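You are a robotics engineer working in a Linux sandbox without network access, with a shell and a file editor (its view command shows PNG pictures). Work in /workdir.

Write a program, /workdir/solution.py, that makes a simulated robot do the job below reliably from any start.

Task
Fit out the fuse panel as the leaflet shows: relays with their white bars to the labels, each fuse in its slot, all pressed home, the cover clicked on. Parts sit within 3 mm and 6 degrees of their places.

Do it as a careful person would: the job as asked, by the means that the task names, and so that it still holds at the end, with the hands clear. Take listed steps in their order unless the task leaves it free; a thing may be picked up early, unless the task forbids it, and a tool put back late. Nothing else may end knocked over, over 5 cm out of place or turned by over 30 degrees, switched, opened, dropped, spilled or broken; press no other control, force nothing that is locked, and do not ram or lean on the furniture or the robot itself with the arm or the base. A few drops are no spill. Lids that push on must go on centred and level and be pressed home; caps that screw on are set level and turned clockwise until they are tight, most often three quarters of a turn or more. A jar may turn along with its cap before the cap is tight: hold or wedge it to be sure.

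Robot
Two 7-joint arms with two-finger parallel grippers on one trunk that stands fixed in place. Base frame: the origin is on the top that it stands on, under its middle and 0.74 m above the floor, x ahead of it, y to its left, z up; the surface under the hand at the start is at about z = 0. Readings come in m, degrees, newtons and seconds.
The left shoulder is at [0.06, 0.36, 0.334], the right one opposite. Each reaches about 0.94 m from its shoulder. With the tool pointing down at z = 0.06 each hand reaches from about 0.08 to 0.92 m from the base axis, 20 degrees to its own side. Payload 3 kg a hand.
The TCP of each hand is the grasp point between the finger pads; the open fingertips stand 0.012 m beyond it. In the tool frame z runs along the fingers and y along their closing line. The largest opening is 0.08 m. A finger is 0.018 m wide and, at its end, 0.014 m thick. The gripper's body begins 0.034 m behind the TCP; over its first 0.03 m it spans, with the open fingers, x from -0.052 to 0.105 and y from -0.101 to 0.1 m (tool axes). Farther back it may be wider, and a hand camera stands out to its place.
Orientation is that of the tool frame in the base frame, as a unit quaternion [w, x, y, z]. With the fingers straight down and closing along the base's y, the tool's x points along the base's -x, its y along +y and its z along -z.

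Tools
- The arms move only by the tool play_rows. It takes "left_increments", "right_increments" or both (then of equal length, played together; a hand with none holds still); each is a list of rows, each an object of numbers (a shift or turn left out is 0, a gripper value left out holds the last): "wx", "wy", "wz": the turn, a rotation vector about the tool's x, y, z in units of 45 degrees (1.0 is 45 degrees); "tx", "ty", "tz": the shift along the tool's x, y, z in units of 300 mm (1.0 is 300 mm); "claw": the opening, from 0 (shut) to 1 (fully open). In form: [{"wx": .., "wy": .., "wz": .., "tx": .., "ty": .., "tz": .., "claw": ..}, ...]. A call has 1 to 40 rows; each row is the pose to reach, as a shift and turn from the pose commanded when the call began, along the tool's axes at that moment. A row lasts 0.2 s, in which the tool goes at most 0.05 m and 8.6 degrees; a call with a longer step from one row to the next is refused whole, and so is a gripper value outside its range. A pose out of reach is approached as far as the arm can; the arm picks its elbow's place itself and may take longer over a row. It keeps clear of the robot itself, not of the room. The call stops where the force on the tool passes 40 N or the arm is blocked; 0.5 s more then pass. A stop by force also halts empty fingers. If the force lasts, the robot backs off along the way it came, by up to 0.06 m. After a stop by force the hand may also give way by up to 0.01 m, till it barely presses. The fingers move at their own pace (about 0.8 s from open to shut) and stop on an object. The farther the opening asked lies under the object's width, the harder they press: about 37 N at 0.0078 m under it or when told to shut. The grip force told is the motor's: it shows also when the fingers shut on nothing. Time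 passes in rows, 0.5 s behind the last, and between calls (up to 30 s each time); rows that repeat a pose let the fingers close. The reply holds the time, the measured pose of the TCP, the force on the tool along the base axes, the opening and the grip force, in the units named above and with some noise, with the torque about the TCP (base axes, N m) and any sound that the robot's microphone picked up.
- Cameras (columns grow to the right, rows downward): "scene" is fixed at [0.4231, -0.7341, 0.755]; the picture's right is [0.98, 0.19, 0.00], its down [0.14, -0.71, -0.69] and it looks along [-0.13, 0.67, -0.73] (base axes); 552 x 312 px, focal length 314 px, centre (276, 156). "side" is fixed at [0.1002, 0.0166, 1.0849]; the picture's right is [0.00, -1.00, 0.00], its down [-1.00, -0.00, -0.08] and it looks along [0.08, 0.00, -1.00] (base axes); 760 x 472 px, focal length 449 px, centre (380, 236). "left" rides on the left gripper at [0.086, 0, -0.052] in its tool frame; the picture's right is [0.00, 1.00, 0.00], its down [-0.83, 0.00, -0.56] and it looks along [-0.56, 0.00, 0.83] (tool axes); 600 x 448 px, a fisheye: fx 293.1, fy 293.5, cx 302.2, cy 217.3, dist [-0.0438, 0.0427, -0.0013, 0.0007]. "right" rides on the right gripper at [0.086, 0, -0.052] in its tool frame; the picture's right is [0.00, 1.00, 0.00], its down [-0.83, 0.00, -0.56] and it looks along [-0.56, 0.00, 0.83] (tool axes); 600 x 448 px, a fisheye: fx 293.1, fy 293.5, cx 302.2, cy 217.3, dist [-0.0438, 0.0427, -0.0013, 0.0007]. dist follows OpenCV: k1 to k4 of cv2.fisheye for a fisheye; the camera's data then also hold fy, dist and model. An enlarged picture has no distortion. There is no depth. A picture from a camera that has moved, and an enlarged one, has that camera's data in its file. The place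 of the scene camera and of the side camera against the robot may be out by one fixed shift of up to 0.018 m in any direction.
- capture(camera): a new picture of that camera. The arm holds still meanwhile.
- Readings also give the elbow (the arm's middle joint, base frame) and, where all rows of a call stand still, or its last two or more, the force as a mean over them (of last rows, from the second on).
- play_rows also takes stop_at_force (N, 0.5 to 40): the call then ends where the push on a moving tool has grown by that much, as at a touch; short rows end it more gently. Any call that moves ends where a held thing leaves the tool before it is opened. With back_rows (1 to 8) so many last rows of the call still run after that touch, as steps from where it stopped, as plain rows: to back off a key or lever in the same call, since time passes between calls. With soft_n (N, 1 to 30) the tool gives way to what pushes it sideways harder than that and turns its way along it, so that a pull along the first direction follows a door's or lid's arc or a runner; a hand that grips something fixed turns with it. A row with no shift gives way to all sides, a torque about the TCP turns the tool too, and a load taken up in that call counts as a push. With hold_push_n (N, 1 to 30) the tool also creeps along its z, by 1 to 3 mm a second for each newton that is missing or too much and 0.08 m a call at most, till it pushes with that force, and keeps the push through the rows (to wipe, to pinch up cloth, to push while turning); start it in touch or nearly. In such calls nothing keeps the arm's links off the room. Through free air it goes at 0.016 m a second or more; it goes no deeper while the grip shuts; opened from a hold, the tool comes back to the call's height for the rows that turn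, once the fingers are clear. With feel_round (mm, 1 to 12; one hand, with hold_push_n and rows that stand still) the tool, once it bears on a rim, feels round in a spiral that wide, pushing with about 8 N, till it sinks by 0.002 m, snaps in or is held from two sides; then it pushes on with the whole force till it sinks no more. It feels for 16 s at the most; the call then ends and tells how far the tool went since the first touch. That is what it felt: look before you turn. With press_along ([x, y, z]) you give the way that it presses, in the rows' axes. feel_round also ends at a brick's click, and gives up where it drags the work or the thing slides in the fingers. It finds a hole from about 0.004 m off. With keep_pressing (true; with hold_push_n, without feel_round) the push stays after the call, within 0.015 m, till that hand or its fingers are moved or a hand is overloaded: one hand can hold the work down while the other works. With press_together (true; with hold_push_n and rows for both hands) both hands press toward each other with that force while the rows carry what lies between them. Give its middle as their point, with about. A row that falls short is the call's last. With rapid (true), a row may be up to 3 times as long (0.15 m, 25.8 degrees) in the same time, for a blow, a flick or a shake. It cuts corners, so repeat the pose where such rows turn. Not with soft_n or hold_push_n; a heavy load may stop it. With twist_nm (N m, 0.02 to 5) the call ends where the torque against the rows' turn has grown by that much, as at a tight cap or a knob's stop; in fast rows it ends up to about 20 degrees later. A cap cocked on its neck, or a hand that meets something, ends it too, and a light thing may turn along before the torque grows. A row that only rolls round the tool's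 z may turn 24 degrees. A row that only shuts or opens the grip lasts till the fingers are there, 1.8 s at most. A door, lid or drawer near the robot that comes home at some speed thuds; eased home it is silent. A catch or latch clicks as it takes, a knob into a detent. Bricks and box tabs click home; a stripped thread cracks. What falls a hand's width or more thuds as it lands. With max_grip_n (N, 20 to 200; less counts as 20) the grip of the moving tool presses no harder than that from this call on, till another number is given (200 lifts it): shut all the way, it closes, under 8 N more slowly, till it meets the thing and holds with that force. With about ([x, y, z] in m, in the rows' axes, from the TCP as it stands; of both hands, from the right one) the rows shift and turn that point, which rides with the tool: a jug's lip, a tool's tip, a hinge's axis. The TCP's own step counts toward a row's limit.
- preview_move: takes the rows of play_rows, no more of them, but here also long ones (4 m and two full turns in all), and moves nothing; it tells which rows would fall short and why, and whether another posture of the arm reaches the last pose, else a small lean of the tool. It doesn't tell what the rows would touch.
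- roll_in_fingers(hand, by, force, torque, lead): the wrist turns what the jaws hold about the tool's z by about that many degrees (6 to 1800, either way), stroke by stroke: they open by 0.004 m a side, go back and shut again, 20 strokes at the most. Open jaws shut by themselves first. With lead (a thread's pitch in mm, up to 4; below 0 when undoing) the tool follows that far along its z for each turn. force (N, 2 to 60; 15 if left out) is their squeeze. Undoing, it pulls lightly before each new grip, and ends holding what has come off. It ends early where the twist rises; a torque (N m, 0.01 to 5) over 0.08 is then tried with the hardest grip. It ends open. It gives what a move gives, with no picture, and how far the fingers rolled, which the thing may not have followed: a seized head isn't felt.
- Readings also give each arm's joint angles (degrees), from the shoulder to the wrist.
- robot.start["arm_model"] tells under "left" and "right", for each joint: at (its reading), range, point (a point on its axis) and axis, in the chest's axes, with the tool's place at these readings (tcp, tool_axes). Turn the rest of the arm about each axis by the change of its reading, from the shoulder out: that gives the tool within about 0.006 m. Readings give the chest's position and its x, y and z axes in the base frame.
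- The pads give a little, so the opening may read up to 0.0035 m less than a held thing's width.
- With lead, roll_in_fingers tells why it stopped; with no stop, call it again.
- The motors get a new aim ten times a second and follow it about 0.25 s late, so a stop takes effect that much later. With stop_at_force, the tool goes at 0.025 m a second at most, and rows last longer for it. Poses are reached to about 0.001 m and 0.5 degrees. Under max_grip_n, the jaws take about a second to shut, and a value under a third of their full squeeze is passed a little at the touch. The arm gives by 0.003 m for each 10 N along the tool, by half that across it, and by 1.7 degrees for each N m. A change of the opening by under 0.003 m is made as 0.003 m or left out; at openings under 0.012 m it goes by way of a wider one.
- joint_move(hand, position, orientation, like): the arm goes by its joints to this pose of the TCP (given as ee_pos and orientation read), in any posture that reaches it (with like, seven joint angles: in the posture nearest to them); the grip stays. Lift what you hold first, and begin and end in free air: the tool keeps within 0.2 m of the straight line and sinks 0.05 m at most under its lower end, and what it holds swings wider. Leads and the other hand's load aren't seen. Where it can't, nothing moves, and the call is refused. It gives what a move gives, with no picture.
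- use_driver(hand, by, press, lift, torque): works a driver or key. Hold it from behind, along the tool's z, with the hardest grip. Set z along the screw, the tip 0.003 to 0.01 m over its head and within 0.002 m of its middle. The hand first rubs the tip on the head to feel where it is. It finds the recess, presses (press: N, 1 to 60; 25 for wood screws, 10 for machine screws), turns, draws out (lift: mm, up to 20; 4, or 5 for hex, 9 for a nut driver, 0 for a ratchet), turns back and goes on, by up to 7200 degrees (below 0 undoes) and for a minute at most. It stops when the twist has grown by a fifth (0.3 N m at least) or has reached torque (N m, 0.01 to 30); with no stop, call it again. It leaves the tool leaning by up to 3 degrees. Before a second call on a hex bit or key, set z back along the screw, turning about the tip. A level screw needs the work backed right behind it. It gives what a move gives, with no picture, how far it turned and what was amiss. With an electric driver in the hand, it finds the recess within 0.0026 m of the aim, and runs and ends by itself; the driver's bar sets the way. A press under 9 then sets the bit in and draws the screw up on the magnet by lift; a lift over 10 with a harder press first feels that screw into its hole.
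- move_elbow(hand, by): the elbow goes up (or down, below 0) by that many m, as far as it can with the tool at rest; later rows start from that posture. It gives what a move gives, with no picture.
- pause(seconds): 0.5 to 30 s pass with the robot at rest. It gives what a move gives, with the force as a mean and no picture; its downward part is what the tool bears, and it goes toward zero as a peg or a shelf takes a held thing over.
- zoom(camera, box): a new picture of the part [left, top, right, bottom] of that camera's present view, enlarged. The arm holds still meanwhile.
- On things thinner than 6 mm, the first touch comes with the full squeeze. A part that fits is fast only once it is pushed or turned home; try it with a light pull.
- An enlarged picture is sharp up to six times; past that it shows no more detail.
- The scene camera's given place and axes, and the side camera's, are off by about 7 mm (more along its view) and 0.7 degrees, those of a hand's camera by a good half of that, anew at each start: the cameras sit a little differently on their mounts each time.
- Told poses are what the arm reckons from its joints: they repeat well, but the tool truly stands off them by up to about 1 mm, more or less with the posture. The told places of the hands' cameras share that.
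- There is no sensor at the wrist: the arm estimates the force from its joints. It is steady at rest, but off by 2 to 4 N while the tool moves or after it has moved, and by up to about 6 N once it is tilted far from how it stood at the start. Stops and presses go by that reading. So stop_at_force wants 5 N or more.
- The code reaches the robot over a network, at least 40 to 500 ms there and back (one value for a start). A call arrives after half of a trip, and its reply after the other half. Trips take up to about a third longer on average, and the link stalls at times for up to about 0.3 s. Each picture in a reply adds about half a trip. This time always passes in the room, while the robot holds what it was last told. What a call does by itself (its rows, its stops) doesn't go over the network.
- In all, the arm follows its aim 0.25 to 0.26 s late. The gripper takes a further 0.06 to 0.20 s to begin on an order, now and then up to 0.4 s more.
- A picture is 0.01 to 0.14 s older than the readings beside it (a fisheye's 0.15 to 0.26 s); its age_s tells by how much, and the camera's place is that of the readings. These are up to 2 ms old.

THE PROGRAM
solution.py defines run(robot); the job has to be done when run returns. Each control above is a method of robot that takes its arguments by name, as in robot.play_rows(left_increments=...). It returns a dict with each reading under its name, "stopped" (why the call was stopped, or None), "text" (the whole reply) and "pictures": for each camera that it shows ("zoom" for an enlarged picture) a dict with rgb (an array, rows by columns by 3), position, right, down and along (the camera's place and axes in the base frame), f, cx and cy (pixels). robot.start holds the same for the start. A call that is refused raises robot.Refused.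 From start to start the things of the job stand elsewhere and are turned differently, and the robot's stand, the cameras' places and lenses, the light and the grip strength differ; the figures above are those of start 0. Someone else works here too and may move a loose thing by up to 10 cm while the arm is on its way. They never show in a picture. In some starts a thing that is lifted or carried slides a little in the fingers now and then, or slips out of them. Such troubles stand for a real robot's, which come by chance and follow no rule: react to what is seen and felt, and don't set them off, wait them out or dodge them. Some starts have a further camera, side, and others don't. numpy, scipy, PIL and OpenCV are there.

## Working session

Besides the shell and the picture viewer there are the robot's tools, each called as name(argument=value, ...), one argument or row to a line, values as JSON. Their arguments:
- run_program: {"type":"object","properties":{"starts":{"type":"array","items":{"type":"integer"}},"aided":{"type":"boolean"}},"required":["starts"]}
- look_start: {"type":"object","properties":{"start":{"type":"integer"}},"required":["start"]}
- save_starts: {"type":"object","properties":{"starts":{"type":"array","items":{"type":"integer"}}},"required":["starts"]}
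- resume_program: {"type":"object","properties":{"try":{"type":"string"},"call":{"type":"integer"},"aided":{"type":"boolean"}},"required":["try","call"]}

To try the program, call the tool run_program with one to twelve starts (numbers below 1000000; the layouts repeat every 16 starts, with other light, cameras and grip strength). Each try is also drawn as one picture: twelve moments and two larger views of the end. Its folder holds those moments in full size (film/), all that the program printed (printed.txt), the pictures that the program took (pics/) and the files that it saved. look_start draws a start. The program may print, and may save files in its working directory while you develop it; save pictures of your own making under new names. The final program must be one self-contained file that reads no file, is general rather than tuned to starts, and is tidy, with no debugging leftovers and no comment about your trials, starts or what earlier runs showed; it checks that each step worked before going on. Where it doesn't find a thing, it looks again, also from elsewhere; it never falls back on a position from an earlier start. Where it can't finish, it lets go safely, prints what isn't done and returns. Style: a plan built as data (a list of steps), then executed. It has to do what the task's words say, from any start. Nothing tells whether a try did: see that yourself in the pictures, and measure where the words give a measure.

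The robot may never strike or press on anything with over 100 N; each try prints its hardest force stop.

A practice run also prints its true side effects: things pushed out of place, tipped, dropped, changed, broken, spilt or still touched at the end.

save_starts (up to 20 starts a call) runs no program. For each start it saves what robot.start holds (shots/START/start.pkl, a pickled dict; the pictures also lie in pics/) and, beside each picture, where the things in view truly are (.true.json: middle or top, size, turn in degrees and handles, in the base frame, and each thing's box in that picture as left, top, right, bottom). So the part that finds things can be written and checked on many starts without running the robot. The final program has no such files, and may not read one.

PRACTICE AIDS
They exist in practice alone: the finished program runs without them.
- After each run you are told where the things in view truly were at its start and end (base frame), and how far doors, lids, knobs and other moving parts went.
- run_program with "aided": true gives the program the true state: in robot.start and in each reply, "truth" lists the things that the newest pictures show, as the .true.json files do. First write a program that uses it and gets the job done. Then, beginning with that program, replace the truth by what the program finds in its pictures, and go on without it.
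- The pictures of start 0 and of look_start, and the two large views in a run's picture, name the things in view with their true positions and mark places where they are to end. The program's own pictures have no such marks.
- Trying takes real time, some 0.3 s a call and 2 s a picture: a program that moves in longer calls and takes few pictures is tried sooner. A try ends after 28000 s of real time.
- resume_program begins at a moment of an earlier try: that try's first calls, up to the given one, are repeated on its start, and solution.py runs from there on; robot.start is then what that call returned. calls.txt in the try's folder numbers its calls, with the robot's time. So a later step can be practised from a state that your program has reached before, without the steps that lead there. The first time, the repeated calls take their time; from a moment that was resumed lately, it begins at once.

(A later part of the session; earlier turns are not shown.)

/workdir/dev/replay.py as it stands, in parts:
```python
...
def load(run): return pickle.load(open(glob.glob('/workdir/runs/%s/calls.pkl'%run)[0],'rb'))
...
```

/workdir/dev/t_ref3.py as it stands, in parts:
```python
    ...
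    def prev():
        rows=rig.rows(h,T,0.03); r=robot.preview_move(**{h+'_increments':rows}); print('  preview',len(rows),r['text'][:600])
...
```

```bash
cd /workdir && cat src/35_things.py dev/dbg.py dev/t_g.py
```

```text
# ---------------------------------------------------------------- the things of the job

PANEL_TOP = 33 * MM
FUSE_SLOTS = [shift(-22 * MM, (80.5 - 23 * k) * MM) for k in range(8)]
RELAY_SLOTS = [shift(31 * MM, (60 - 60 * k) * MM) for k in range(3)]


def flat(x, y, T=np.eye(4)):
    return box(x, y, (0, 0), T)


LABELS = ([(flat((-19.1, -15.9), (-14.1, 14.1), slot @ shift(z=0.5 * MM)), 1) for slot in RELAY_SLOTS]
          + [(flat((-54, -38), (-92, 92), shift(z=0.6 * MM)), 1)])
PANEL = Shape([], (
    [(flat((x - 4.85, x + 4.55), (-1.2, 1.2), slot), -1) for slot in FUSE_SLOTS for x in (-8.1, 8.1)]
    + [(flat((x - 4, x + 3.7), (y - 1.2, y + 1.2), slot), -1) for slot in RELAY_SLOTS
       for x, y in ((-8.4, 0), (0, 8.4), (0, -8.4))]
    + [(flat((6.7, 9.05), (-3.85, 3.85), slot), -1) for slot in RELAY_SLOTS] + LABELS), 4 * MM)


def rod(a, b, radius, z):
    """A box round a level rod from a to b (mm)."""
    way = np.subtract(b, a)
    return box((0, norm(way)), (-radius, radius), z, shift(*np.multiply(a, MM)) @ turn("z", heading(way)))


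CABLE = [(58, -55), (100, -57), (120, -72), (139, -100), (148, -150)]
PANEL_BOXES = ([box((-56, 56), (-98, 98), (-8, 0)), box((-60, 60), (-102, 102), (-33, -8)),
                box((-11, 11), (-126, 126), (-33, -28)), box((-7, 7), (-122, 122), (-33, -23)),
                box((132, 170), (-183, -148), (-33, -5)), box((170, 186), (-176, -156), (-33, -25))]
               + [rod(a, b, 10, (-33, -11)) for a, b in zip(CABLE, CABLE[1:])])
HOLDER_TOP = 18 * MM
HOLDER = Shape([(box((-93, 93), (-88, 88), (-18, 0)), 0.8 * MM)],
               [(flat((x - 12.5, x + 12.5), (y - 1.5, y + 1.5)), -1) for x in (-66, -4) for y in (-63, -21, 21, 63)]
               + [(flat((49.5, 74.5), (y - 10, y + 10)), -1) for y in (-60, 0, 60)], 4 * MM)
COVER_TOP, COVER_TRAVEL = 43 * MM, 8 * MM
COVER_SEAT = shift(z=COVER_TOP - COVER_TRAVEL)
HANDLE = box((-32, 32), (-9, 9), (0, 15.5))
COVER = Shape([(box((-101.8, 101.8), (-59.8, 59.8), (-2.95, -2.75)), 0), (HANDLE, 1.5 * MM)], step=3 * MM)
COVER_BOXES = [box((-102, 102), (-60, 60), (-43, 0)), HANDLE]
TRAY_BOXES = [box((-66, 66), (-66, 66), (0, 38))]
LEAFLET_WIDTH, LEAFLET_LEAN = 415, 27
UNSEEN_ROOM = [box((0, 900), (-900, 900), (0, 130)), box((570, 900), (-900, 900), (0, 280)),
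               box((690, 1200), (-1500, 1500), (0, 1200))]
ROOM_ROUND_PANEL = [box((415, 900), (-1500, 1500), (0, 1200)), box((220, 900), (-1500, -560), (0, 290)),
                    box((220, 900), (580, 1500), (0, 290))]


class Kind:
    """A fuse or a relay. Its frame is that of its slot, moved to the middle of its body.

    It fits its slot in any of its `turns`, is easily mistaken for its `rolls`, and may lie in any of its `rests`.
    """

    def __init__(self, name, body, radius, legs, marks, gap, turns, rolls, rests):
        self.name, self.half = name, np.array(body) * MM / 2
        self.seat = shift(z=self.half[2] + gap * MM)
        self.turns = [turn("z", degrees) for degrees in turns]
        self.rolls = [turn("z", degrees) for degrees in rolls]
        self.rests = [turn("x", about_x) @ turn("z", about_z) for about_x, about_z in rests]
        self.body, self.radius, self.marks = box(*np.outer(body, [-0.5, 0.5])), radius * MM, marks
        self.legs = [box(*leg) for leg in legs]
        self.shape = Shape([(self.body, self.radius)] + [(leg, 0) for leg in self.legs], marks, 1.5 * MM)
        self.leg_room = box(*np.c_[np.min(legs, 0)[:, 0], np.max(legs, 0)[:, 1]])
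        self.corners = np.vstack([corners(b) for b in self.shape.boxes])
        self.tips = np.array([0, 0, self.corners[:, 2].min()])
        self.travel = -apply(self.seat, self.tips)[2]

    def resting(self, place, level, R):
        """The pose, turned by R, in which it touches the level at that place."""
        return shift(*place[:2], level - apply(R, self.corners)[:, 2].min()) @ R

    def uprightness(self, T):
        """By how many degrees it is from lying on a side that it can be passed on from."""
        up = np.abs(T[2, :3])
        return np.degrees(np.arccos(min(1, up[1] if self is FUSE else up[:2].max())))


FUSE = Kind("fuse", (29, 9, 21), 0.85, [((x - 3.95, x + 3.95), (-0.4, 0.4), (-23, -10.5)) for x in (-8.15, 8.15)],
            marks=[], gap=0.3, turns=(0, 180), rolls=(0,), rests=[(-90, 0), (-90, 90), (180, 0)])
RELAY = Kind("relay", (27.8, 27.8, 25.2), 0.6,
             [((x - 3.15, x + 3.15), (y - 0.4, y + 0.4), (-24, -12.6)) for x, y in ((-8.4, 0), (0, 8.4), (0, -8.4))]
             + [((7.6, 8.4), (-3.15, 3.15), (-24, -12.6))],
             marks=[(flat((-12.3, -8.3), (-11.9, 11.9), shift(z=12.7 * MM)), 1)], gap=1.1, turns=(0,),
             rolls=(0, 90, 180, 270), rests=[(-90, 0), (-90, 90), (-90, 180), (-90, 270), (180, 0), (0, 0)])

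RELAY_COLOURS = ("grey", "grey", "brown")
FUSE_COLOURS = ("blue", "green", "yellow", "red", "orange", "yellow", "blue", "green")
# Each row is filled from its far end, so that no part is carried over its fitted neighbours.
FITTINGS = ([(RELAY, colour, slot) for colour, slot in zip(RELAY_COLOURS, RELAY_SLOTS)][::-1]
            + [(FUSE, colour, slot) for colour, slot in zip(FUSE_COLOURS, FUSE_SLOTS)][::-1])
WANTED = Counter((kind, colour) for kind, colour, _ in FITTINGS)
FULL_PANEL = Shape([(placed(slot @ kind.seat, [kind.body])[0], kind.radius) for kind, _, slot in FITTINGS],
                   LABELS + [(placed(slot @ kind.seat, [mark])[0], sign)
                             for kind, _, slot in FITTINGS for mark, sign in kind.marks], 3 * MM)


def find_panel(view, shape, T, doubt, blockers):
    """The share of edges found and the panel's pose as this picture has it, within `doubt` (m) of T."""
    poses = [T @ turn("z", yaw) for yaw in np.linspace(-1, 1, 5) * doubt / (6 * MM)]
    return match_aloft(view, shape, poses, doubt, blockers)


HUES = {"red": (-20, 9), "orange": (13, 31), "yellow": (36, 66), "green": (105, 160), "blue": (200, 250)}


def colour_of(view, kind, T, blockers):
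    """The name of the colour of the body's upper face; None where glare or a cover hides it."""
    up = np.abs(T[2, :3]).argmax()
    spots = np.roll(np.insert(grid(0.8, 0.4)[:, :2], 0, np.sign(T[2, up]), 1), up, 1)
    points = apply(T, spots * kind.half)
    points = points[~hidden([*blockers, *placed(T, kind.legs)], view.eye, points)]
    if len(points) < 8:
        return None
    rgb = np.median(sample(cv2.blur(view.rgb, (5, 5)), view.pixels(points)), 0)
    if kind is RELAY:
        warmth = np.log((rgb[0] + 6) / (rgb[2] + 6))
        return "brown" if warmth > 0.35 else "grey" if warmth < 0.13 and rgb.max() < 225 else None
    hue, saturation, _ = colorsys.rgb_to_hsv(*rgb)
    hue = (hue * 360 + 60) % 360 - 60
    return next((name for name, (low, high) in HUES.items() if low < hue < high and saturation > 0.45), None)


class Part:
    """A fuse or a relay, and where it was last seen."""

    def __init__(self, kind, pose, colour):
        self.kind, self.pose, self.colour = kind, pose, colour
        self.setbacks, self.drags, self.home = Counter(), 0, False

    def __str__(self):
        return f"the {self.colour} {self.kind.name}"

    def boxes(self):
        return placed(self.pose, [self.kind.body, self.kind.leg_room])


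import pickle as _pickle, time as _time, traceback as _tb, re as _re
_LOG=[]; _JOB=[None]; _T0=_time.time(); _OUT=open('log.txt','w'); _CALLS=[]; _SNAP=[]; _LIMIT=5000
class _Late(BaseException): pass
def _fmt(x):
    if isinstance(x,np.ndarray):
        if x.shape==(6,): return '['+' '.join('%.2f'%v for v in x*np.repeat([1000,57.3],3))+']'
        if x.ndim==1: return '['+' '.join('%.2f'%v for v in (x*1000 if np.abs(x).max()<0.03 else x))+']'
    if isinstance(x,(tuple,list)): return '('+', '.join(_fmt(v) for v in x)+')'
    if isinstance(x,(float,np.floating)): return '%.4g'%x
    return str(x)
def DEBUG(tag,view,info,thing=None,pose=None,blockers=()):
    if tag=='step': _JOB[0]=thing
    J=_JOB[0]; t=J.rig.read.get('t',0) if J else 0
    _OUT.write('%6.1f c%d %s%s %s\n'%(t,len(_CALLS),'#%d '%len(_LOG) if view is not None else '',tag,_fmt(info))); _OUT.flush()
    if tag in('trouble','step'):
        sc=J.scene; P=lambda ps:[(p.kind.name,p.colour,p.pose,dict(p.setbacks),p.home) for p in ps]
        _SNAP.append(dict(info=info,call=len(_CALLS),read={k:v for k,v in J.rig.read.items() if k!='pictures'},aim=dict(J.rig.aim),fix=dict(J.rig.camera_fix),panel=sc.panel,holder=sc.holder,cover=sc.cover,
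            lost_at=sc.lost_at,unreached=dict((h,list(v)) for h,v in J.rig.unreached.items()),surroundings=sc.surroundings,clutter=sc.clutter,loose=P(sc.loose),seated=P(sc.seated),hold=J.hold and (J.hold.hand,J.hold.part and P([J.hold.part])[0],J.hold.pose,J.hold.way)))
    if view is not None:
        shape=getattr(thing,'shape',thing); im=view.rgb.copy()
        if shape is not None:
            for p in shape.outline(view,pose,blockers)[1]: cv2.circle(im,(int(round(p[0]*16)),int(round(p[1]*16))),20,(0,255,0),-1,cv2.LINE_AA,4)
        cv2.imwrite('d%03d_%s.jpg'%(len(_LOG),tag),im[...,::-1],[cv2.IMWRITE_JPEG_QUALITY,80])
        data={k:v for k,v in view.data.items() if k!='rgb'}
        _LOG.append(dict(tag=tag,data=data,png=cv2.imencode('.jpg',view.rgb,[cv2.IMWRITE_JPEG_QUALITY,97,cv2.IMWRITE_JPEG_SAMPLING_FACTOR,cv2.IMWRITE_JPEG_SAMPLING_FACTOR_444])[1],camera=view.camera,tool=view.tool,hand=view.hand,hand_boxes=view.hand_boxes,kind=getattr(thing,'name',None),pose=pose,blockers=list(blockers),info=_fmt(info)))
_call=Rig.call
def _logged(self,name,**a):
    if _time.time()-_T0>_LIMIT: raise _Late
    try: r=_call(self,name,**a)
    except Trouble as e: DEBUG('refused',None,str(e)[:300]); raise
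    _CALLS.append((name,{k:v for k,v in a.items() if not k.endswith('increments')},r['text']))
    for line in r['text'].split('\n'):
        if line.startswith('heard') or 'short' in line or line.startswith('stopped') and 'as was asked' not in line: DEBUG('  '+name,None,line[:220])
    if name=='joint_move':
        d=np.abs(np.array(r[a['hand']+'_joint angles'])-a['like']).max()
        if d>12: DEBUG('  posture',None,(a['hand'],np.round(a['like']).tolist(),r[a['hand']+'_joint angles']))
    return r
Rig.call=_logged
_ov=Scene.overviews
def _overviews(self):
    vs=_ov(self)
    for v in vs: DEBUG('overview',v,v.hand)
    return vs
Scene.overviews=_overviews
_run=run
def run(robot):
    try: _run(robot)
    except _Late: print('LATE')
    except Exception: _tb.print_exc(file=__import__('sys').stdout)
    finally:
        _pickle.dump(_LOG,open('log.pkl','wb')); _pickle.dump((_CALLS,_SNAP),open('calls.pkl','wb')); print('real',round(_time.time()-_T0))
import sys,pickle,numpy as np; import sol as S
from world import world
from fake import Fake
S.DEBUG=lambda *a:None
def job(i,full=False):
    parts,fixed,fl,P,H=world(i); from layouts import layout; L=layout(i); R=Fake(i); R.out=[]; R.width=lambda:0.028
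    J=S.Job(R); sc=J.scene; sc.panel=P; sc.holder=H; c=L['cover']; sc.cover=S.shift(*c['centre'][:2],0.043)@S.turn('z',c['yaw'])
    n=len(S.PANEL_BOXES)+len(S.HOLDER.boxes)+2; sc.surroundings=S.placed(S.shift(*P[:2,3]),S.ROOM_ROUND_PANEL)+fixed[n:n+2]; sc.loose=parts
    if full: sc.seated=[S.Part(k,P@s@k.seat,c) for k,c,s in S.FITTINGS]
    for h in S.HANDS: J.rig.park(h)
    return J
if __name__=='__main__':
  for full in (False,True):
    J=job(12,full); p=[p for p in J.scene.loose if p.colour=='yellow' and p.pose[0,3]<0.25][0]; print(p.pose[:3,3])
    gs=S.grasps(p,J.scene.boxes(p),False); tried=[]
    for g in gs:
        if any(np.allclose(g.tool[:3,:3],o,atol=0.01) for o in tried): continue
        tried.append(g.tool[:3,:3]); out=[]
        for h in S.HANDS:
            o=J.rig.postures(h,[S.raised(g.tool,S.HOVER),g.tool])
            out.append((h,'%.1f'%o[0][0],J.rig.rooms(h,o[0][1]).round(3).tolist(),np.degrees(o[0][1][-1]).round().astype(int).tolist()) if o else None)
        if any(out) or len(tried)<15: print('%.2f yaw %.0f tilt %.0f'%(g.cost,S.heading(g.tool[:3,0]),np.degrees(np.arcsin(g.tool[2,0]))),out)
```

```bash
cd /workdir && cat dev/layouts.py dev/t_w.py | head -60; python3 -c "
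import pickle,re
L=pickle.load(open('runs/022_start12/prev.pkl','rb'))
for h,a,g,t1,t2 in L:
    for k,t in enumerate((t1,t2)):
        if 'no clear' not in t: print(h,a,k,round(float(g),3),t[40:260])
"; cd dev && OMP_NUM_THREADS=1 python3 t_w.py "[12,10,1,11]"
```

```text
import json,glob,numpy as np
def layout(i):
    T={}
    for f in sorted(glob.glob(f'/workdir/shots/{i}/pics/*.true.json')):
        for t in json.load(open(f))['things']:
            T.setdefault(t['name'],{})[tuple(t['centre'])]=t
    parts=[t for n,d in T.items() if n.endswith(('fuse','relay')) for t in d.values()]
    one=lambda n:list(T[n].values())[0] if n in T else None
    H=one('wooden fuse holder'); H=np.array(H['centre'][:2]) if H else np.array({2:[0.335,0.08],7:[0.335,0.08]}[i%16])
    return dict(parts=parts,holder=H,panel=H+[-0.025,-0.249],cover=one('clear fuse panel cover'),leaf=one('fuse panel leaflet'))
def rect(c,yaw,a,b,n=12):
    u=np.array([np.cos(np.radians(yaw)),np.sin(np.radians(yaw))]); v=np.array([-u[1],u[0]]); t=np.linspace(-1,1,n)[:,None]
    return np.array(c[:2])+np.vstack([s*a/2*u+t*b/2*v for s in(-1,1)]+[s*b/2*v+t*a/2*u for s in(-1,1)])
def sd(P,c,yaw,a,b):
    u=np.array([np.cos(np.radians(yaw)),np.sin(np.radians(yaw))]); v=np.array([-u[1],u[0]]); D=P-np.array(c[:2])
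    q=np.abs(np.c_[D@u,D@v])-[a/2,b/2]; return (np.linalg.norm(np.maximum(q,0),axis=1)+np.minimum(q.max(1),0)).min()
if __name__=='__main__':
    import cv2
    im=np.full((1000,1100,3),255,np.uint8); px=lambda P:(np.c_[550-P[:,1]*1200,500-P[:,0]*1200]).astype(np.int32)
    for i in range(16):
        L=layout(i); out=[]
        for t in L['parts']:
            P=rect(t['centre'],t['yaw'],t['size'][2],t['size'][1])
            d={'panel':sd(P,L['panel'],0,0.12,0.204),'tab':sd(P,L['panel'],0,0.024,0.25),'holder':sd(P,L['holder'],0,0.186,0.176),'cable':min(sd(P,L['panel']+[0.09,-0.055],0,0.07,0.02),sd(P,L['panel']+[0.135,-0.11],0,0.035,0.13)),
               'leaf':sd(P,L['leaf']['centre'],L['leaf']['yaw'],0.42,0.193),'cover':sd(P,L['cover']['centre'],L['cover']['yaw'],0.204,0.12),'post':np.linalg.norm(P,axis=1).min()-0.05,
               'part':min(sd(P,o['centre'],o['yaw'],o['size'][2],o['size'][1]) for o in L['parts'] if o is not t)}
            s=' '.join(f'{k}{v*1000:.0f}' for k,v in d.items() if v<(0.05 if k in('leaf','post') else 0.018))
            if s: out.append(f"{t['name']}@{t['yaw']:.0f}:{s}")
            cv2.polylines(im,[px(cv2.convexHull((P-L['holder']).astype(np.float32))[:,0])],True,(0,0,255) if 'fuse' in t['name'] else (255,0,0))
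        cv2.polylines(im,[px(cv2.convexHull((rect(L['cover']['centre'],L['cover']['yaw'],0.204,0.12)-L['holder']).astype(np.float32))[:,0]+[0,0.2])],True,(200,200,200))
        print(i,len(L['parts']),'; '.join(out))
    for c,a,b in(([0,0],0.186,0.176),([-0.025,-0.249],0.12,0.204)): cv2.polylines(im,[px(cv2.convexHull(rect(c,0,a,b).astype(np.float32))[:,0])],True,(0,0,0))
    cv2.imwrite('/workdir/v/a.png',im[130:930])
import sys,pickle,numpy as np,cv2; import sol as S
from world import world
def plot(i,ax=None,size=900,centre=None,span=0.9):
    parts,fixed,full,P,H=world(i)
    c=np.array([0.3,P[1,3]+0.1]) if centre is None else np.array(centre)
    im=np.full((size,size,3),255,np.uint8); px=lambda X:(np.c_[size/2-(X[:,1]-c[1])*size/span,size/2-(X[:,0]-c[0])*size/span]).astype(np.int32)
    for b in fixed: cv2.polylines(im,[cv2.convexHull(px(S.corners(b)))],True,(120,120,120))
    col=dict(red=(255,0,0),green=(0,160,0),blue=(0,0,255),yellow=(200,200,0),orange=(255,130,0),grey=(0,0,0),brown=(130,70,20))
    for p in parts:
        for b in p.boxes(): cv2.polylines(im,[cv2.convexHull(px(S.corners(b)))],True,col[p.colour],2)
    cv2.putText(im,str(i),(10,30),0,1,(0,0,0),2)
    return im
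if __name__=='__main__':
    from sheet import sheet
    sheet([plot(i) for i in eval(sys.argv[1])],'/workdir/v/a.png',2,900)
right (135, 30, 0) 1 0.004 1: the arm would meet the robot's body; short by 0.128 m and 109.0 degrees; another posture of the arm reaches the last pose)
right (300, -30, 0) 0 0.015 1: joint 4, 7 at its end (1 is at the shoulder); short by 0.036 m and 12.0 degrees; another posture of the arm reaches the last pose)
```

View /workdir/v/a.png

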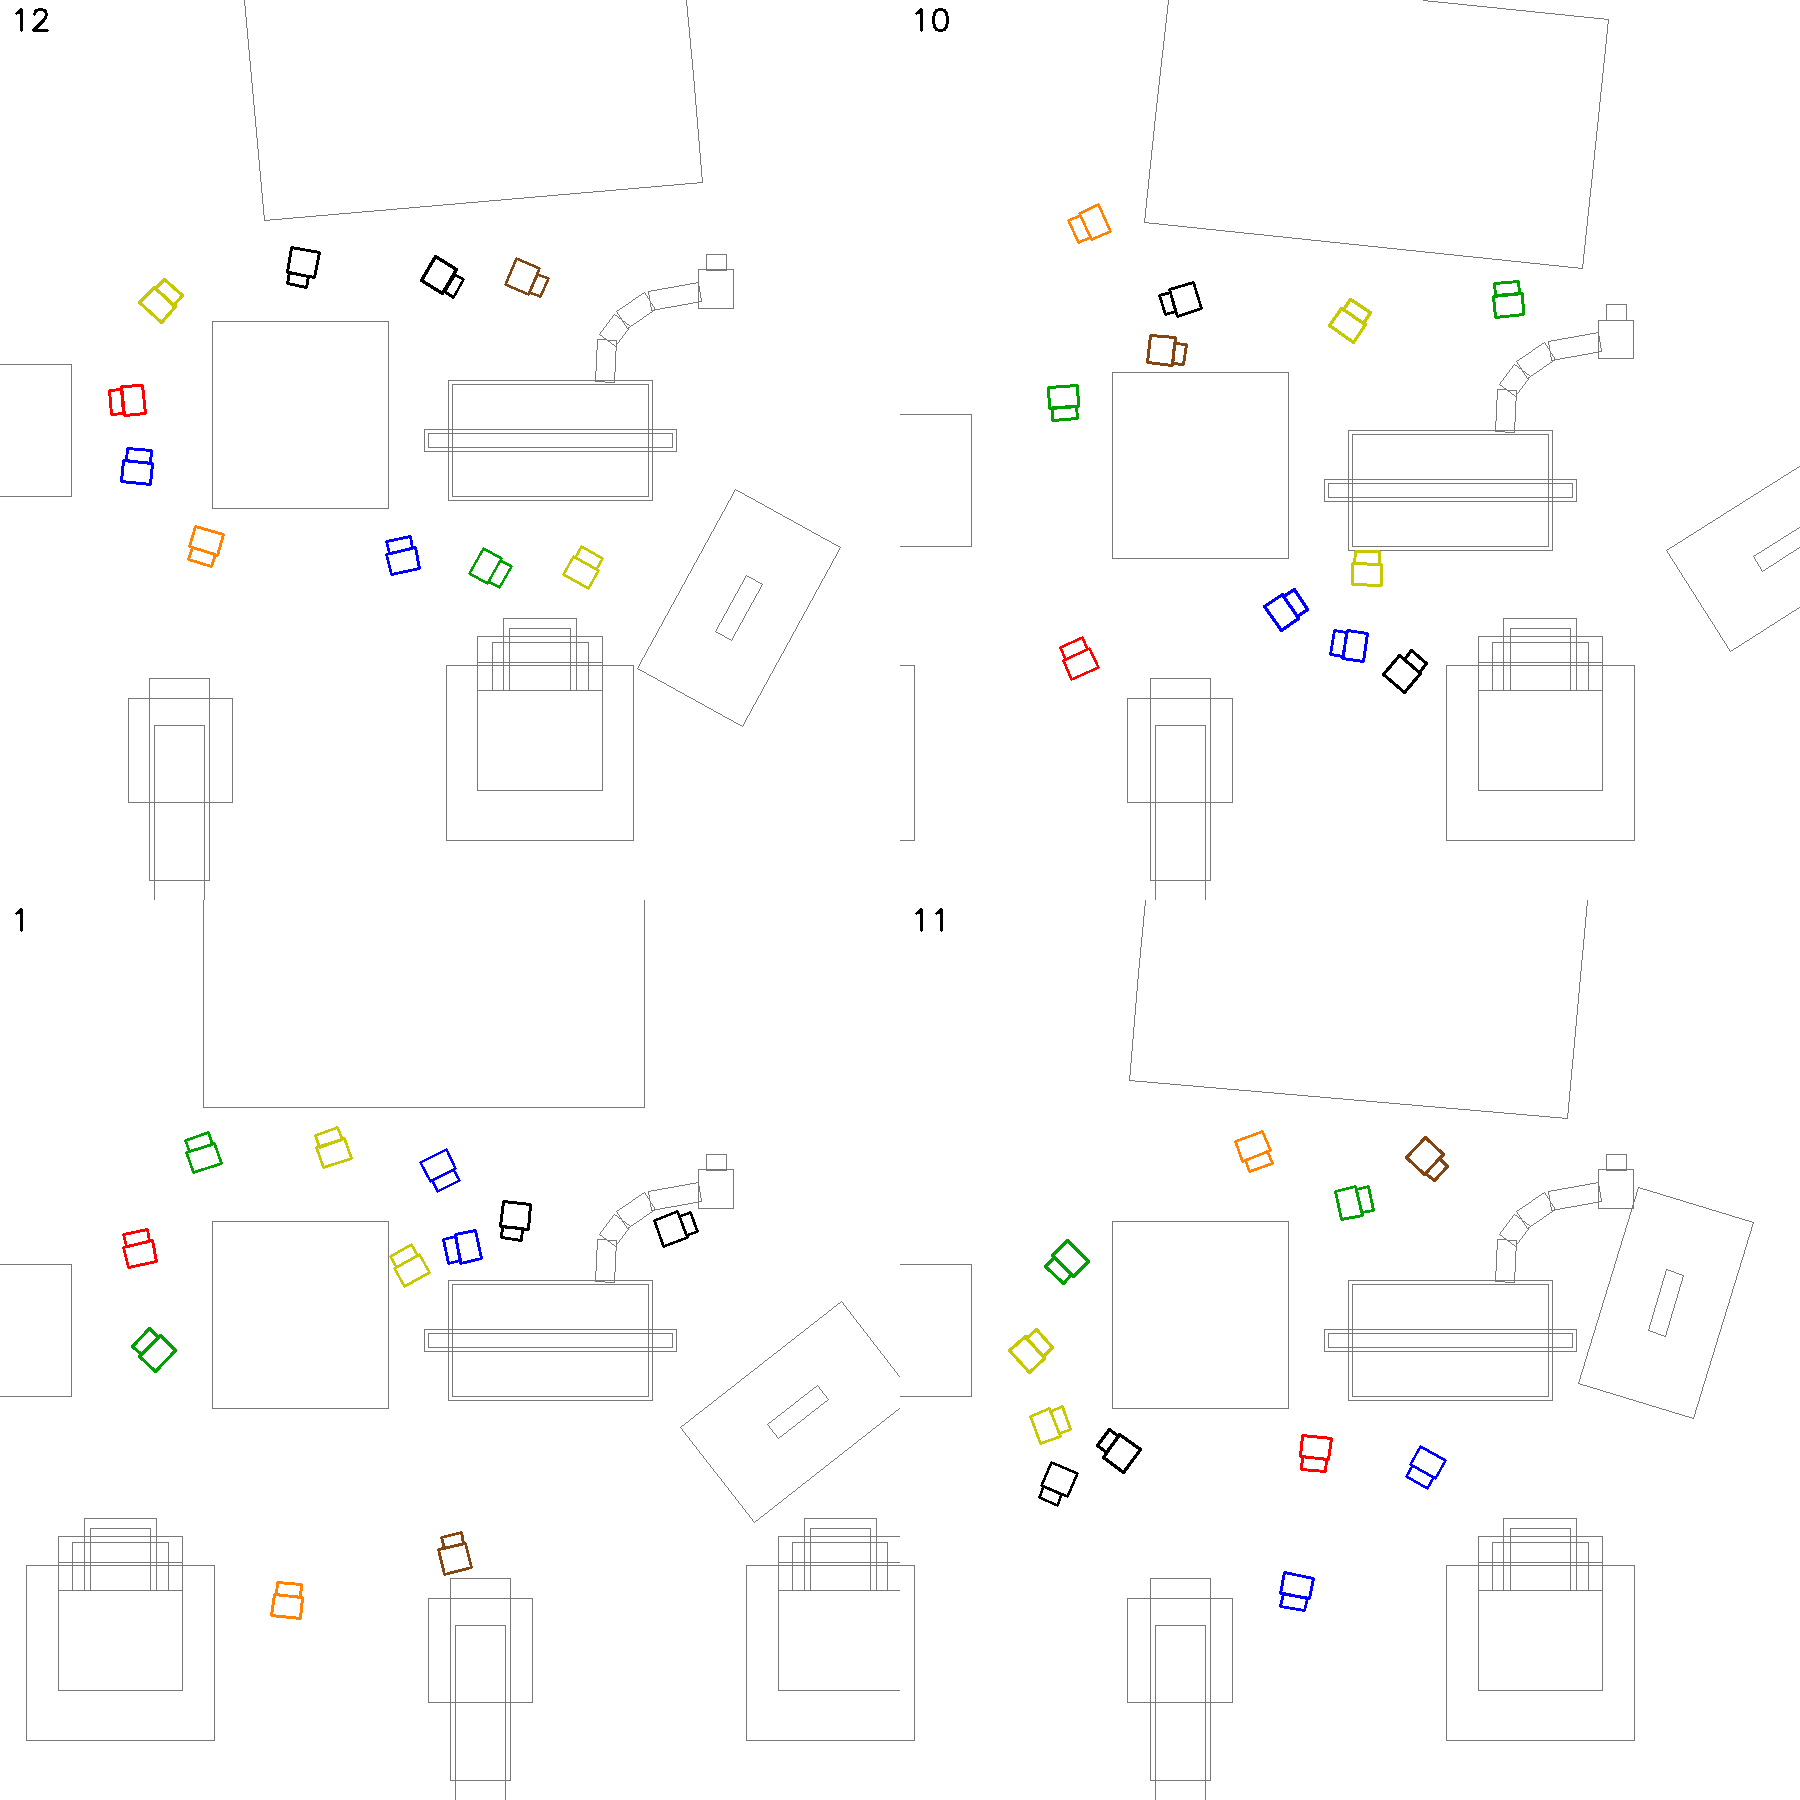

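```bash
cd /workdir && grep -n -E "trouble|refused|stopped|posture|step|restage|direct" runs/021_start49/log.txt | cut -c1-230 | head -70
```

```text
1:   0.0 c0 step draw the hands back
2:   6.1 c4 step find the things
8:  38.1 c21   posture (left, (115, -0, -56, 141, -4, 44, -29), (93.9, -0.2, -35.6, 140.9, -4.2, 43.8, -28.6))
22: 146.2 c69 step clear the panel's edge
23: 146.2 c69 restage (the DRA grey relay, left, 0.5147, [-25.00 0.00 0.00], None)
28: 190.7 c78 restage (the blue fuse, left, 2.358, 2.192)
32: 231.1 c91 restage (the yellow fuse, left, 2.714, 2.653)
35: 248.1 c98 trouble clear the panel's edge: the yellow fuse is not in the left hand
37: 251.2 c101 restage (the DRA yellow fuse, left, 0.9751, [0.04 -0.04 0.00], None)
42: 297.1 c110 step fit the brown relay
43: 297.1 c110 restage (the brown relay, right, 2.304, 1.329)
47: 339.0 c129 direct (the brown relay, right, 0.5577, 0.1103)
59: 401.4 c163 step fit the grey relay
60: 401.4 c163 direct (the grey relay, right, 0.3454, 0.1103)
72: 469.6 c201 step fit the grey relay
73: 469.6 c201 direct (the grey relay, left, 0.6437, 0.1175)
85: 531.7 c236 step fit the green fuse
86: 531.7 c236 direct (the green fuse, right, 0.6793, 0.02888)
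98: 592.9 c270 step fit the blue fuse
99: 592.9 c270 direct (the blue fuse, right, 0.3763, 0.1443)
111: 662.7 c310 step fit the yellow fuse
112: 662.7 c310 direct (the yellow fuse, right, 0.2536, 0.02869)
124: 728.7 c347 step fit the orange fuse
125: 728.7 c347 restage (the DRA orange fuse, right, 2.389, [0.12 -0.07 0.00], 5.869)
130: 780.1 c361 direct (the orange fuse, right, 0.5024, 0.1103)
142: 837.6 c394 step fit the red fuse
143: 837.6 c394 direct (the red fuse, left, 0.829, 0.1137)
155: 896.7 c427 step fit the yellow fuse
156: 896.7 c427 restage (the yellow fuse, left, 0.3801, 0.02695)
159: 922.5 c438 refused joint_move was refused: it found no way there; nothing moved
161: 933.6 c447 direct (the yellow fuse, right, 0.6475, 0.02696)
167: 982.8 c471   posture (right, (30, -68, -46, 118, -45, 99, -58), (15.3, -55.5, -45.8, 119.4, -32.6, 89, -68))
174:1003.3 c485 step fit the green fuse
175:1003.3 c485 direct (the green fuse, left, 0.6164, 0.03203)
187:1059.7 c518 step fit the blue fuse
188:1059.7 c518 direct (the blue fuse, left, 0.3519, 0.02695)
191:1081.4 c528 refused joint_move was refused: it found no way there; nothing moved
199:1123.2 c554   play_rows stopped in row 8 (right hand): the force on the tool passed its limit at 40 N (the readings are from after the stop); the commanded pose is now the measured one
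200:1123.2 c554 push ([0.80 0.60 1.00], -0.0001781, 1, stopped in row 8 (right hand): the force on the tool passed its limit at 40 N (the readings are from after the stop); the commanded pose is now the measured one)
202:1128.3 c559 step put the cover on
203:1128.3 c559 direct (the cov er, left, 1.641, 15, 0.1916)
204:1146.4 c566   preview_move left hand would fall short: row 1 (row 1: the arm would meet the robot's body; short by 0.056 m and 0.0 degrees; no clear posture reaches the last pose from here; it does with the tool turned by [-9.
205:1148.3 c568   preview_move left hand would fall short: row 1 (row 1: the arm would meet the robot's body; short by 0.056 m and 0.0 degrees; no clear posture reaches the last pose from here; it does with the tool turned by [-9.
206:1150.7 c570   preview_move left hand would fall short: row 1 (row 1: the arm would meet the robot's body; short by 0.055 m and 0.0 degrees; no clear posture reaches the last pose from here; it does with the tool turned by [-9.
207:1153.8 c573   preview_move left hand would fall short: row 1 (row 1: the arm would meet the robot's body; short by 0.055 m and 0.0 degrees; no clear posture reaches the last pose from here; it does with the tool turned by [-9.
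208:1155.8 c574 refused joint_move was refused: it found no way there; nothing moved
209:1157.7 c576 refused joint_move was refused: it found no way there; nothing moved
210:1159.1 c577 refused joint_move was refused: it found no way there; nothing moved
211:1160.4 c578 refused joint_move was refused: it found no way there; nothing moved
212:1160.4 c578 trouble put the cover on: no way for the left arm
213:1160.4 c578 direct (the cov er, left, 1.794, 30, 0.1118)
216:1172.9 c585 trouble put the cover on: the fingers were stopped short of the cover
217:1172.9 c585 direct (the cov er, left, 2.019, 0, 0.2835)
218:1178.5 c587   preview_move left hand would fall short: row 1 (row 1: the arm would meet the robot's body; short by 0.062 m and 0.0 degrees; no clear posture reaches the last pose from here; it does with the tool turned by [2.0
219:1179.7 c589   preview_move left hand would fall short: row 1 (row 1: the arm would meet the robot's body; short by 0.062 m and 0.0 degrees; no clear posture reaches the last pose from here; it does with the tool turned by [2.0
220:1181.4 c591   preview_move left hand would fall short: row 1 (row 1: the arm would meet the robot's body; short by 0.062 m and 0.0 degrees; no clear posture reaches the last pose from here; it does with the tool turned by [2.0
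221:1184.7 c594   preview_move left hand would fall short: row 1 (row 1: the arm would meet the robot's body; short by 0.062 m and 0.0 degrees; no clear posture reaches the last pose from here; it does with the tool turned by [2.0
222:1186.6 c595 refused joint_move was refused: it found no way there; nothing moved
223:1188.5 c597 refused joint_move was refused: it found no way there; nothing moved
224:1190.0 c598 refused joint_move was refused: it found no way there; nothing moved
225:1190.0 c598 refused joint_move was refused: it found no way there; nothing moved
226:1190.0 c598 trouble put the cover on: no way for the left arm
227:1190.0 c598 direct (the cov er, left, 2.038, -15, 0.1649)
228:1199.3 c601   preview_move left hand would fall short: row 1 (row 1: the arm would meet the robot's body; short by 0.052 m and 0.0 degrees; no clear posture reaches the last pose from here; it does with the tool turned by [-15
229:1200.4 c603   preview_move left hand would fall short: row 1 (row 1: the arm would meet the robot's body; short by 0.052 m and 0.0 degrees; no clear posture reaches the last pose from here; it does with the tool turned by [-15
230:1202.1 c605   preview_move left hand would fall short: row 1 (row 1: the arm would meet the robot's body; short by 0.052 m and 0.0 degrees; no clear posture reaches the last pose from here; it does with the tool turned by [-15
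231:1205.2 c608   preview_move left hand would fall short: row 1 (row 1: the arm would meet the robot's body; short by 0.052 m and 0.0 degrees; no clear posture reaches the last pose from here; it does with the tool turned by [-15
232:1207.9 c611   preview_move left hand would fall short: row 1 (row 1: the arm would meet the robot's body; short by 0.052 m and 0.0 degrees; no clear posture reaches the last pose from here; it does with the tool turned by [-15
233:1207.9 c611 trouble put the cover on: no way for the left arm
234:1207.9 c611 direct (the cov er, left, 1.898, 0, 0.1761)
```

```bash
cd /workdir && cat src/30_see.py | sed -n 60,196p
```

```text
            for (a, b, c), sb, sc in itertools.product(((0, 2, 1), (1, 2, 0), (2, 0, 1)), (1, -1), (1, -1)):
                if half[a] < 1 * MM or sign and sb < 0:
                    continue
                count = max(2, round(2 * half[a] / step))
                centre = middle[:3, 3] + axes[b] * sb * (half[b] - radius) + axes[c] * sc * (half[c] - radius)
                for share in (np.arange(count) + 0.5) / count * 2 - 1:
                    point = centre + axes[a] * share * (half[a] - radius - 0.4 * MM)
                    rows.append([point, axes[a], axes[b] * sb, axes[c] * sc, (radius, sign, 0)])
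        self.points, self.along, self.face, self.other_face, extra = np.swapaxes(rows, 0, 1)
        self.radius, self.sign = extra[:, 0], extra[:, 1]

    def outline(self, view, T, blockers=()):
        """The edge points that show at pose T: places in the thing, pixels, normals and signs."""
        eye = apply(inv(T), view.eye)
        to_eye = eye - self.points
        a, b = (self.face * to_eye).sum(1), (self.other_face * to_eye).sum(1)
        rim = self.face * np.abs(b)[:, None] + self.other_face * np.abs(a)[:, None]
        out = np.where(((a > 0) & (b > 0))[:, None], self.face + self.other_face, rim + 1e-12)
        out /= norm(out)[:, None]
        points = self.points + out * self.radius[:, None]
        keep = np.where(self.sign != 0, a, np.maximum(a, b)) > 0.02 * norm(to_eye)
        lifted = points + to_eye / norm(to_eye)[:, None] * (0.5 * MM + 1.5 * self.radius[:, None])
        keep &= ~hidden(grown(self.boxes, -0.05 * MM), eye, lifted + out * 0.45 * self.radius[:, None])
        keep &= ~hidden(blockers, view.eye, apply(T, lifted))
        points, along, outward = points[keep], self.along[keep], self.other_face[keep]
        pixels = view.pixels(apply(T, points))
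        tangent = view.pixels(apply(T, points + along * MM)) - pixels
        normals = tangent[:, ::-1] * [1, -1] / (norm(tangent)[:, None] + 1e-9)
        normals *= np.sign(((view.pixels(apply(T, points + outward * MM)) - pixels) * normals).sum(1) + 1e-12)[:, None]
        seen = view.shows(pixels) & (norm(tangent) > 0.3 * view.scale(T[:3, 3]) * MM)
        return points[seen], pixels[seen], normals[seen], self.sign[keep][seen]


FAINT_EDGE = 0.035


def search(view, shape, poses, shifts, blockers=(), keep=3):
    """The best of the poses, each tried with every shift, as a list of (share of edges found, pose)."""
    step = norm(shifts[1] - shifts[0]) * view.scale(poses[0][:3, 3])
    shrink = max(1, int(step / 2))
    dx, dy = view.slopes(round(max(1.3, step / 5), 1))
    maps = []
    for angle in np.arange(12) * np.pi / 12:
        across = norm(dx * np.float32(np.cos(angle)) + dy * np.float32(np.sin(angle)))
        along = norm(dy * np.float32(np.cos(angle)) - dx * np.float32(np.sin(angle)))
        strength = np.maximum(across - 1.5 * along - FAINT_EDGE / 4, 0) / (across + FAINT_EDGE)
        strength = cv2.dilate(strength, np.ones((2 * int(step / 2) + 1,) * 2, np.uint8))
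        maps.append(cv2.GaussianBlur(strength, (0, 0), max(0.6, step / 2))[::shrink, ::shrink])
    maps = np.pad(maps, ((0, 0), (1, 1), (1, 1)))
    found = []
    for T in poses:
        _, pixels, normals, _ = shape.outline(view, T, blockers)
        if len(pixels) < 12:
            continue
        layer = np.round(np.arctan2(normals[:, 1], normals[:, 0]) / np.pi * 12).astype(int) % 12
        moved = pixels + (view.pixels(T[:3, 3] + shifts) - view.pixels(T[:3, 3]))[:, None]
        cells = np.clip(np.round(moved / shrink).astype(int) + 1, 0, np.array(maps.shape[:0:-1]) - 1)
        scores = maps[layer, cells[..., 1], cells[..., 0]].sum(1) / (len(pixels) + 8)
        found.append((scores.max(), shift(*shifts[scores.argmax()]) @ T))
    best = []
    for score, T in sorted(found, key=lambda pair: -pair[0]):
        if len(best) < keep and all(norm(untwist(inv(T) @ other) * [1, 1, 1, 0.02, 0.02, 0.02]) > 5 * MM
                                    for _, other in best):
            best.append((score, T))
    return best


def refine(view, shape, T, spread, reach, blockers=()):
    """Pull the shape's edges onto those of the picture, from up to `reach` (m) away.

    `spread` is how far the pose may be off along and about the thing's own axes (m, degrees);
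    None stands for a thing that rests on a level. Gives the share of edges found and the pose.
    """
    if spread is None:
        upright = np.abs(T[2, :3]) > 0.7
        spread = np.r_[np.where(upright, 0.7 * MM, 3 * MM), np.where(upright, 6, 1)]
    spread = np.r_[spread[:3], np.radians(spread[3:])]
    scale = view.scale(T[:3, 3])
    dx, dy = view.slopes(round(max(1.3, 0.14 * MM * scale), 1))
    finest = max(1.5, 0.25 * MM * scale)
    start, way, share = T, np.zeros(6), 0.0
    for width in np.geomspace(max(reach * scale, finest), finest, 7):
        points, pixels, normals, signs = shape.outline(view, T, blockers)
        if len(points) < 12:
            return 0.0, T
        offsets = np.arange(-np.ceil(2 * width) - 1, np.ceil(2 * width) + 2)
        line = pixels[:, None] + normals[:, None] * offsets[:, None]
        gx, gy, n = sample(dx, line), sample(dy, line), normals[:, None, :, None]
        across, along = gx * n[:, :, 0] + gy * n[:, :, 1], gy * n[:, :, 0] - gx * n[:, :, 1]
        strength = np.where(signs[:, None] != 0, -signs[:, None] * across.sum(-1) / 3 ** 0.5, norm(across))
        before, middle, after = strength[:, :-2], strength[:, 1:-1], strength[:, 2:]
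        clear = np.maximum(middle - 1.5 * norm(along)[:, 1:-1] - FAINT_EDGE / 4, 0) / (np.abs(middle) + FAINT_EDGE)
        merit = clear * (middle >= before) * (middle > after) * np.exp(-0.5 * (offsets[1:-1] / width) ** 2)
        at = (np.arange(len(points)), merit.argmax(1))
        bend = np.minimum(before[at] - 2 * middle[at] + after[at], -1e-9)
        wanted = (pixels * normals).sum(1) + offsets[1:-1][at[1]] + np.clip((before - after)[at] / bend / 2, -1, 1)
        weights = clear[at] * (merit[at] > 0)

        def misses(v):
            return (view.pixels(apply(start @ twist(v), points)) * normals).sum(1) - wanted

        for _ in range(3):
            miss = misses(way)
            J = np.array([(misses(way + nudge) - miss) / 1e-5 for nudge in np.eye(6) * 1e-5]).T
            trust = weights / (1 + (miss / (0.5 * width)) ** 2) ** 2 / (1.5 * finest) ** 2
            way = way - np.linalg.solve(J.T @ (trust[:, None] * J) + np.diag(spread ** -2.0),
                                        J.T @ (trust * miss) + way / spread ** 2)
        T = start @ twist(way)
        share = (np.minimum(weights / 0.4, 1) * (np.abs(misses(way)) < 1.5 * finest)).sum() / (len(points) + 4)
    return share, T


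def grid(reach, step, first=(1, 0, 0), second=(0, 1, 0)):
    """Shifts on a square grid along two directions."""
    steps = np.arange(-round(reach / step), round(reach / step) + 1) * step
    return (steps[:, None, None] * first + steps[None, :, None] * second).reshape(-1, 3)


def best_of(fits):
    return max(fits, key=lambda fit: fit[0])


def match(view, shape, poses, shifts, spread, blockers=()):
    """Search, then refine: the share of edges found and the pose of the best fit."""
    reach = 1.2 * norm(shifts[1] - shifts[0])
    fits = [refine(view, shape, T, spread, reach, blockers) for _, T in search(view, shape, poses, shifts, blockers)]
    return best_of(fits + [(0.0, poses[0])])


def match_aloft(view, shape, poses, doubt, blockers, angle=2):
    """Match a thing that may be off by `doubt` (m) in any direction, also toward the camera."""
    right, down, _ = view.camera[:3, :3].T
    ray = poses[0][:3, 3] - view.eye
    poses = [shift(*ray / norm(ray) * depth) @ T for T in poses for depth in np.linspace(-doubt, doubt, 7)]
    return match(view, shape, poses, grid(doubt, doubt / 8, right, down), [8 * MM] * 3 + [angle] * 3, blockers)
```

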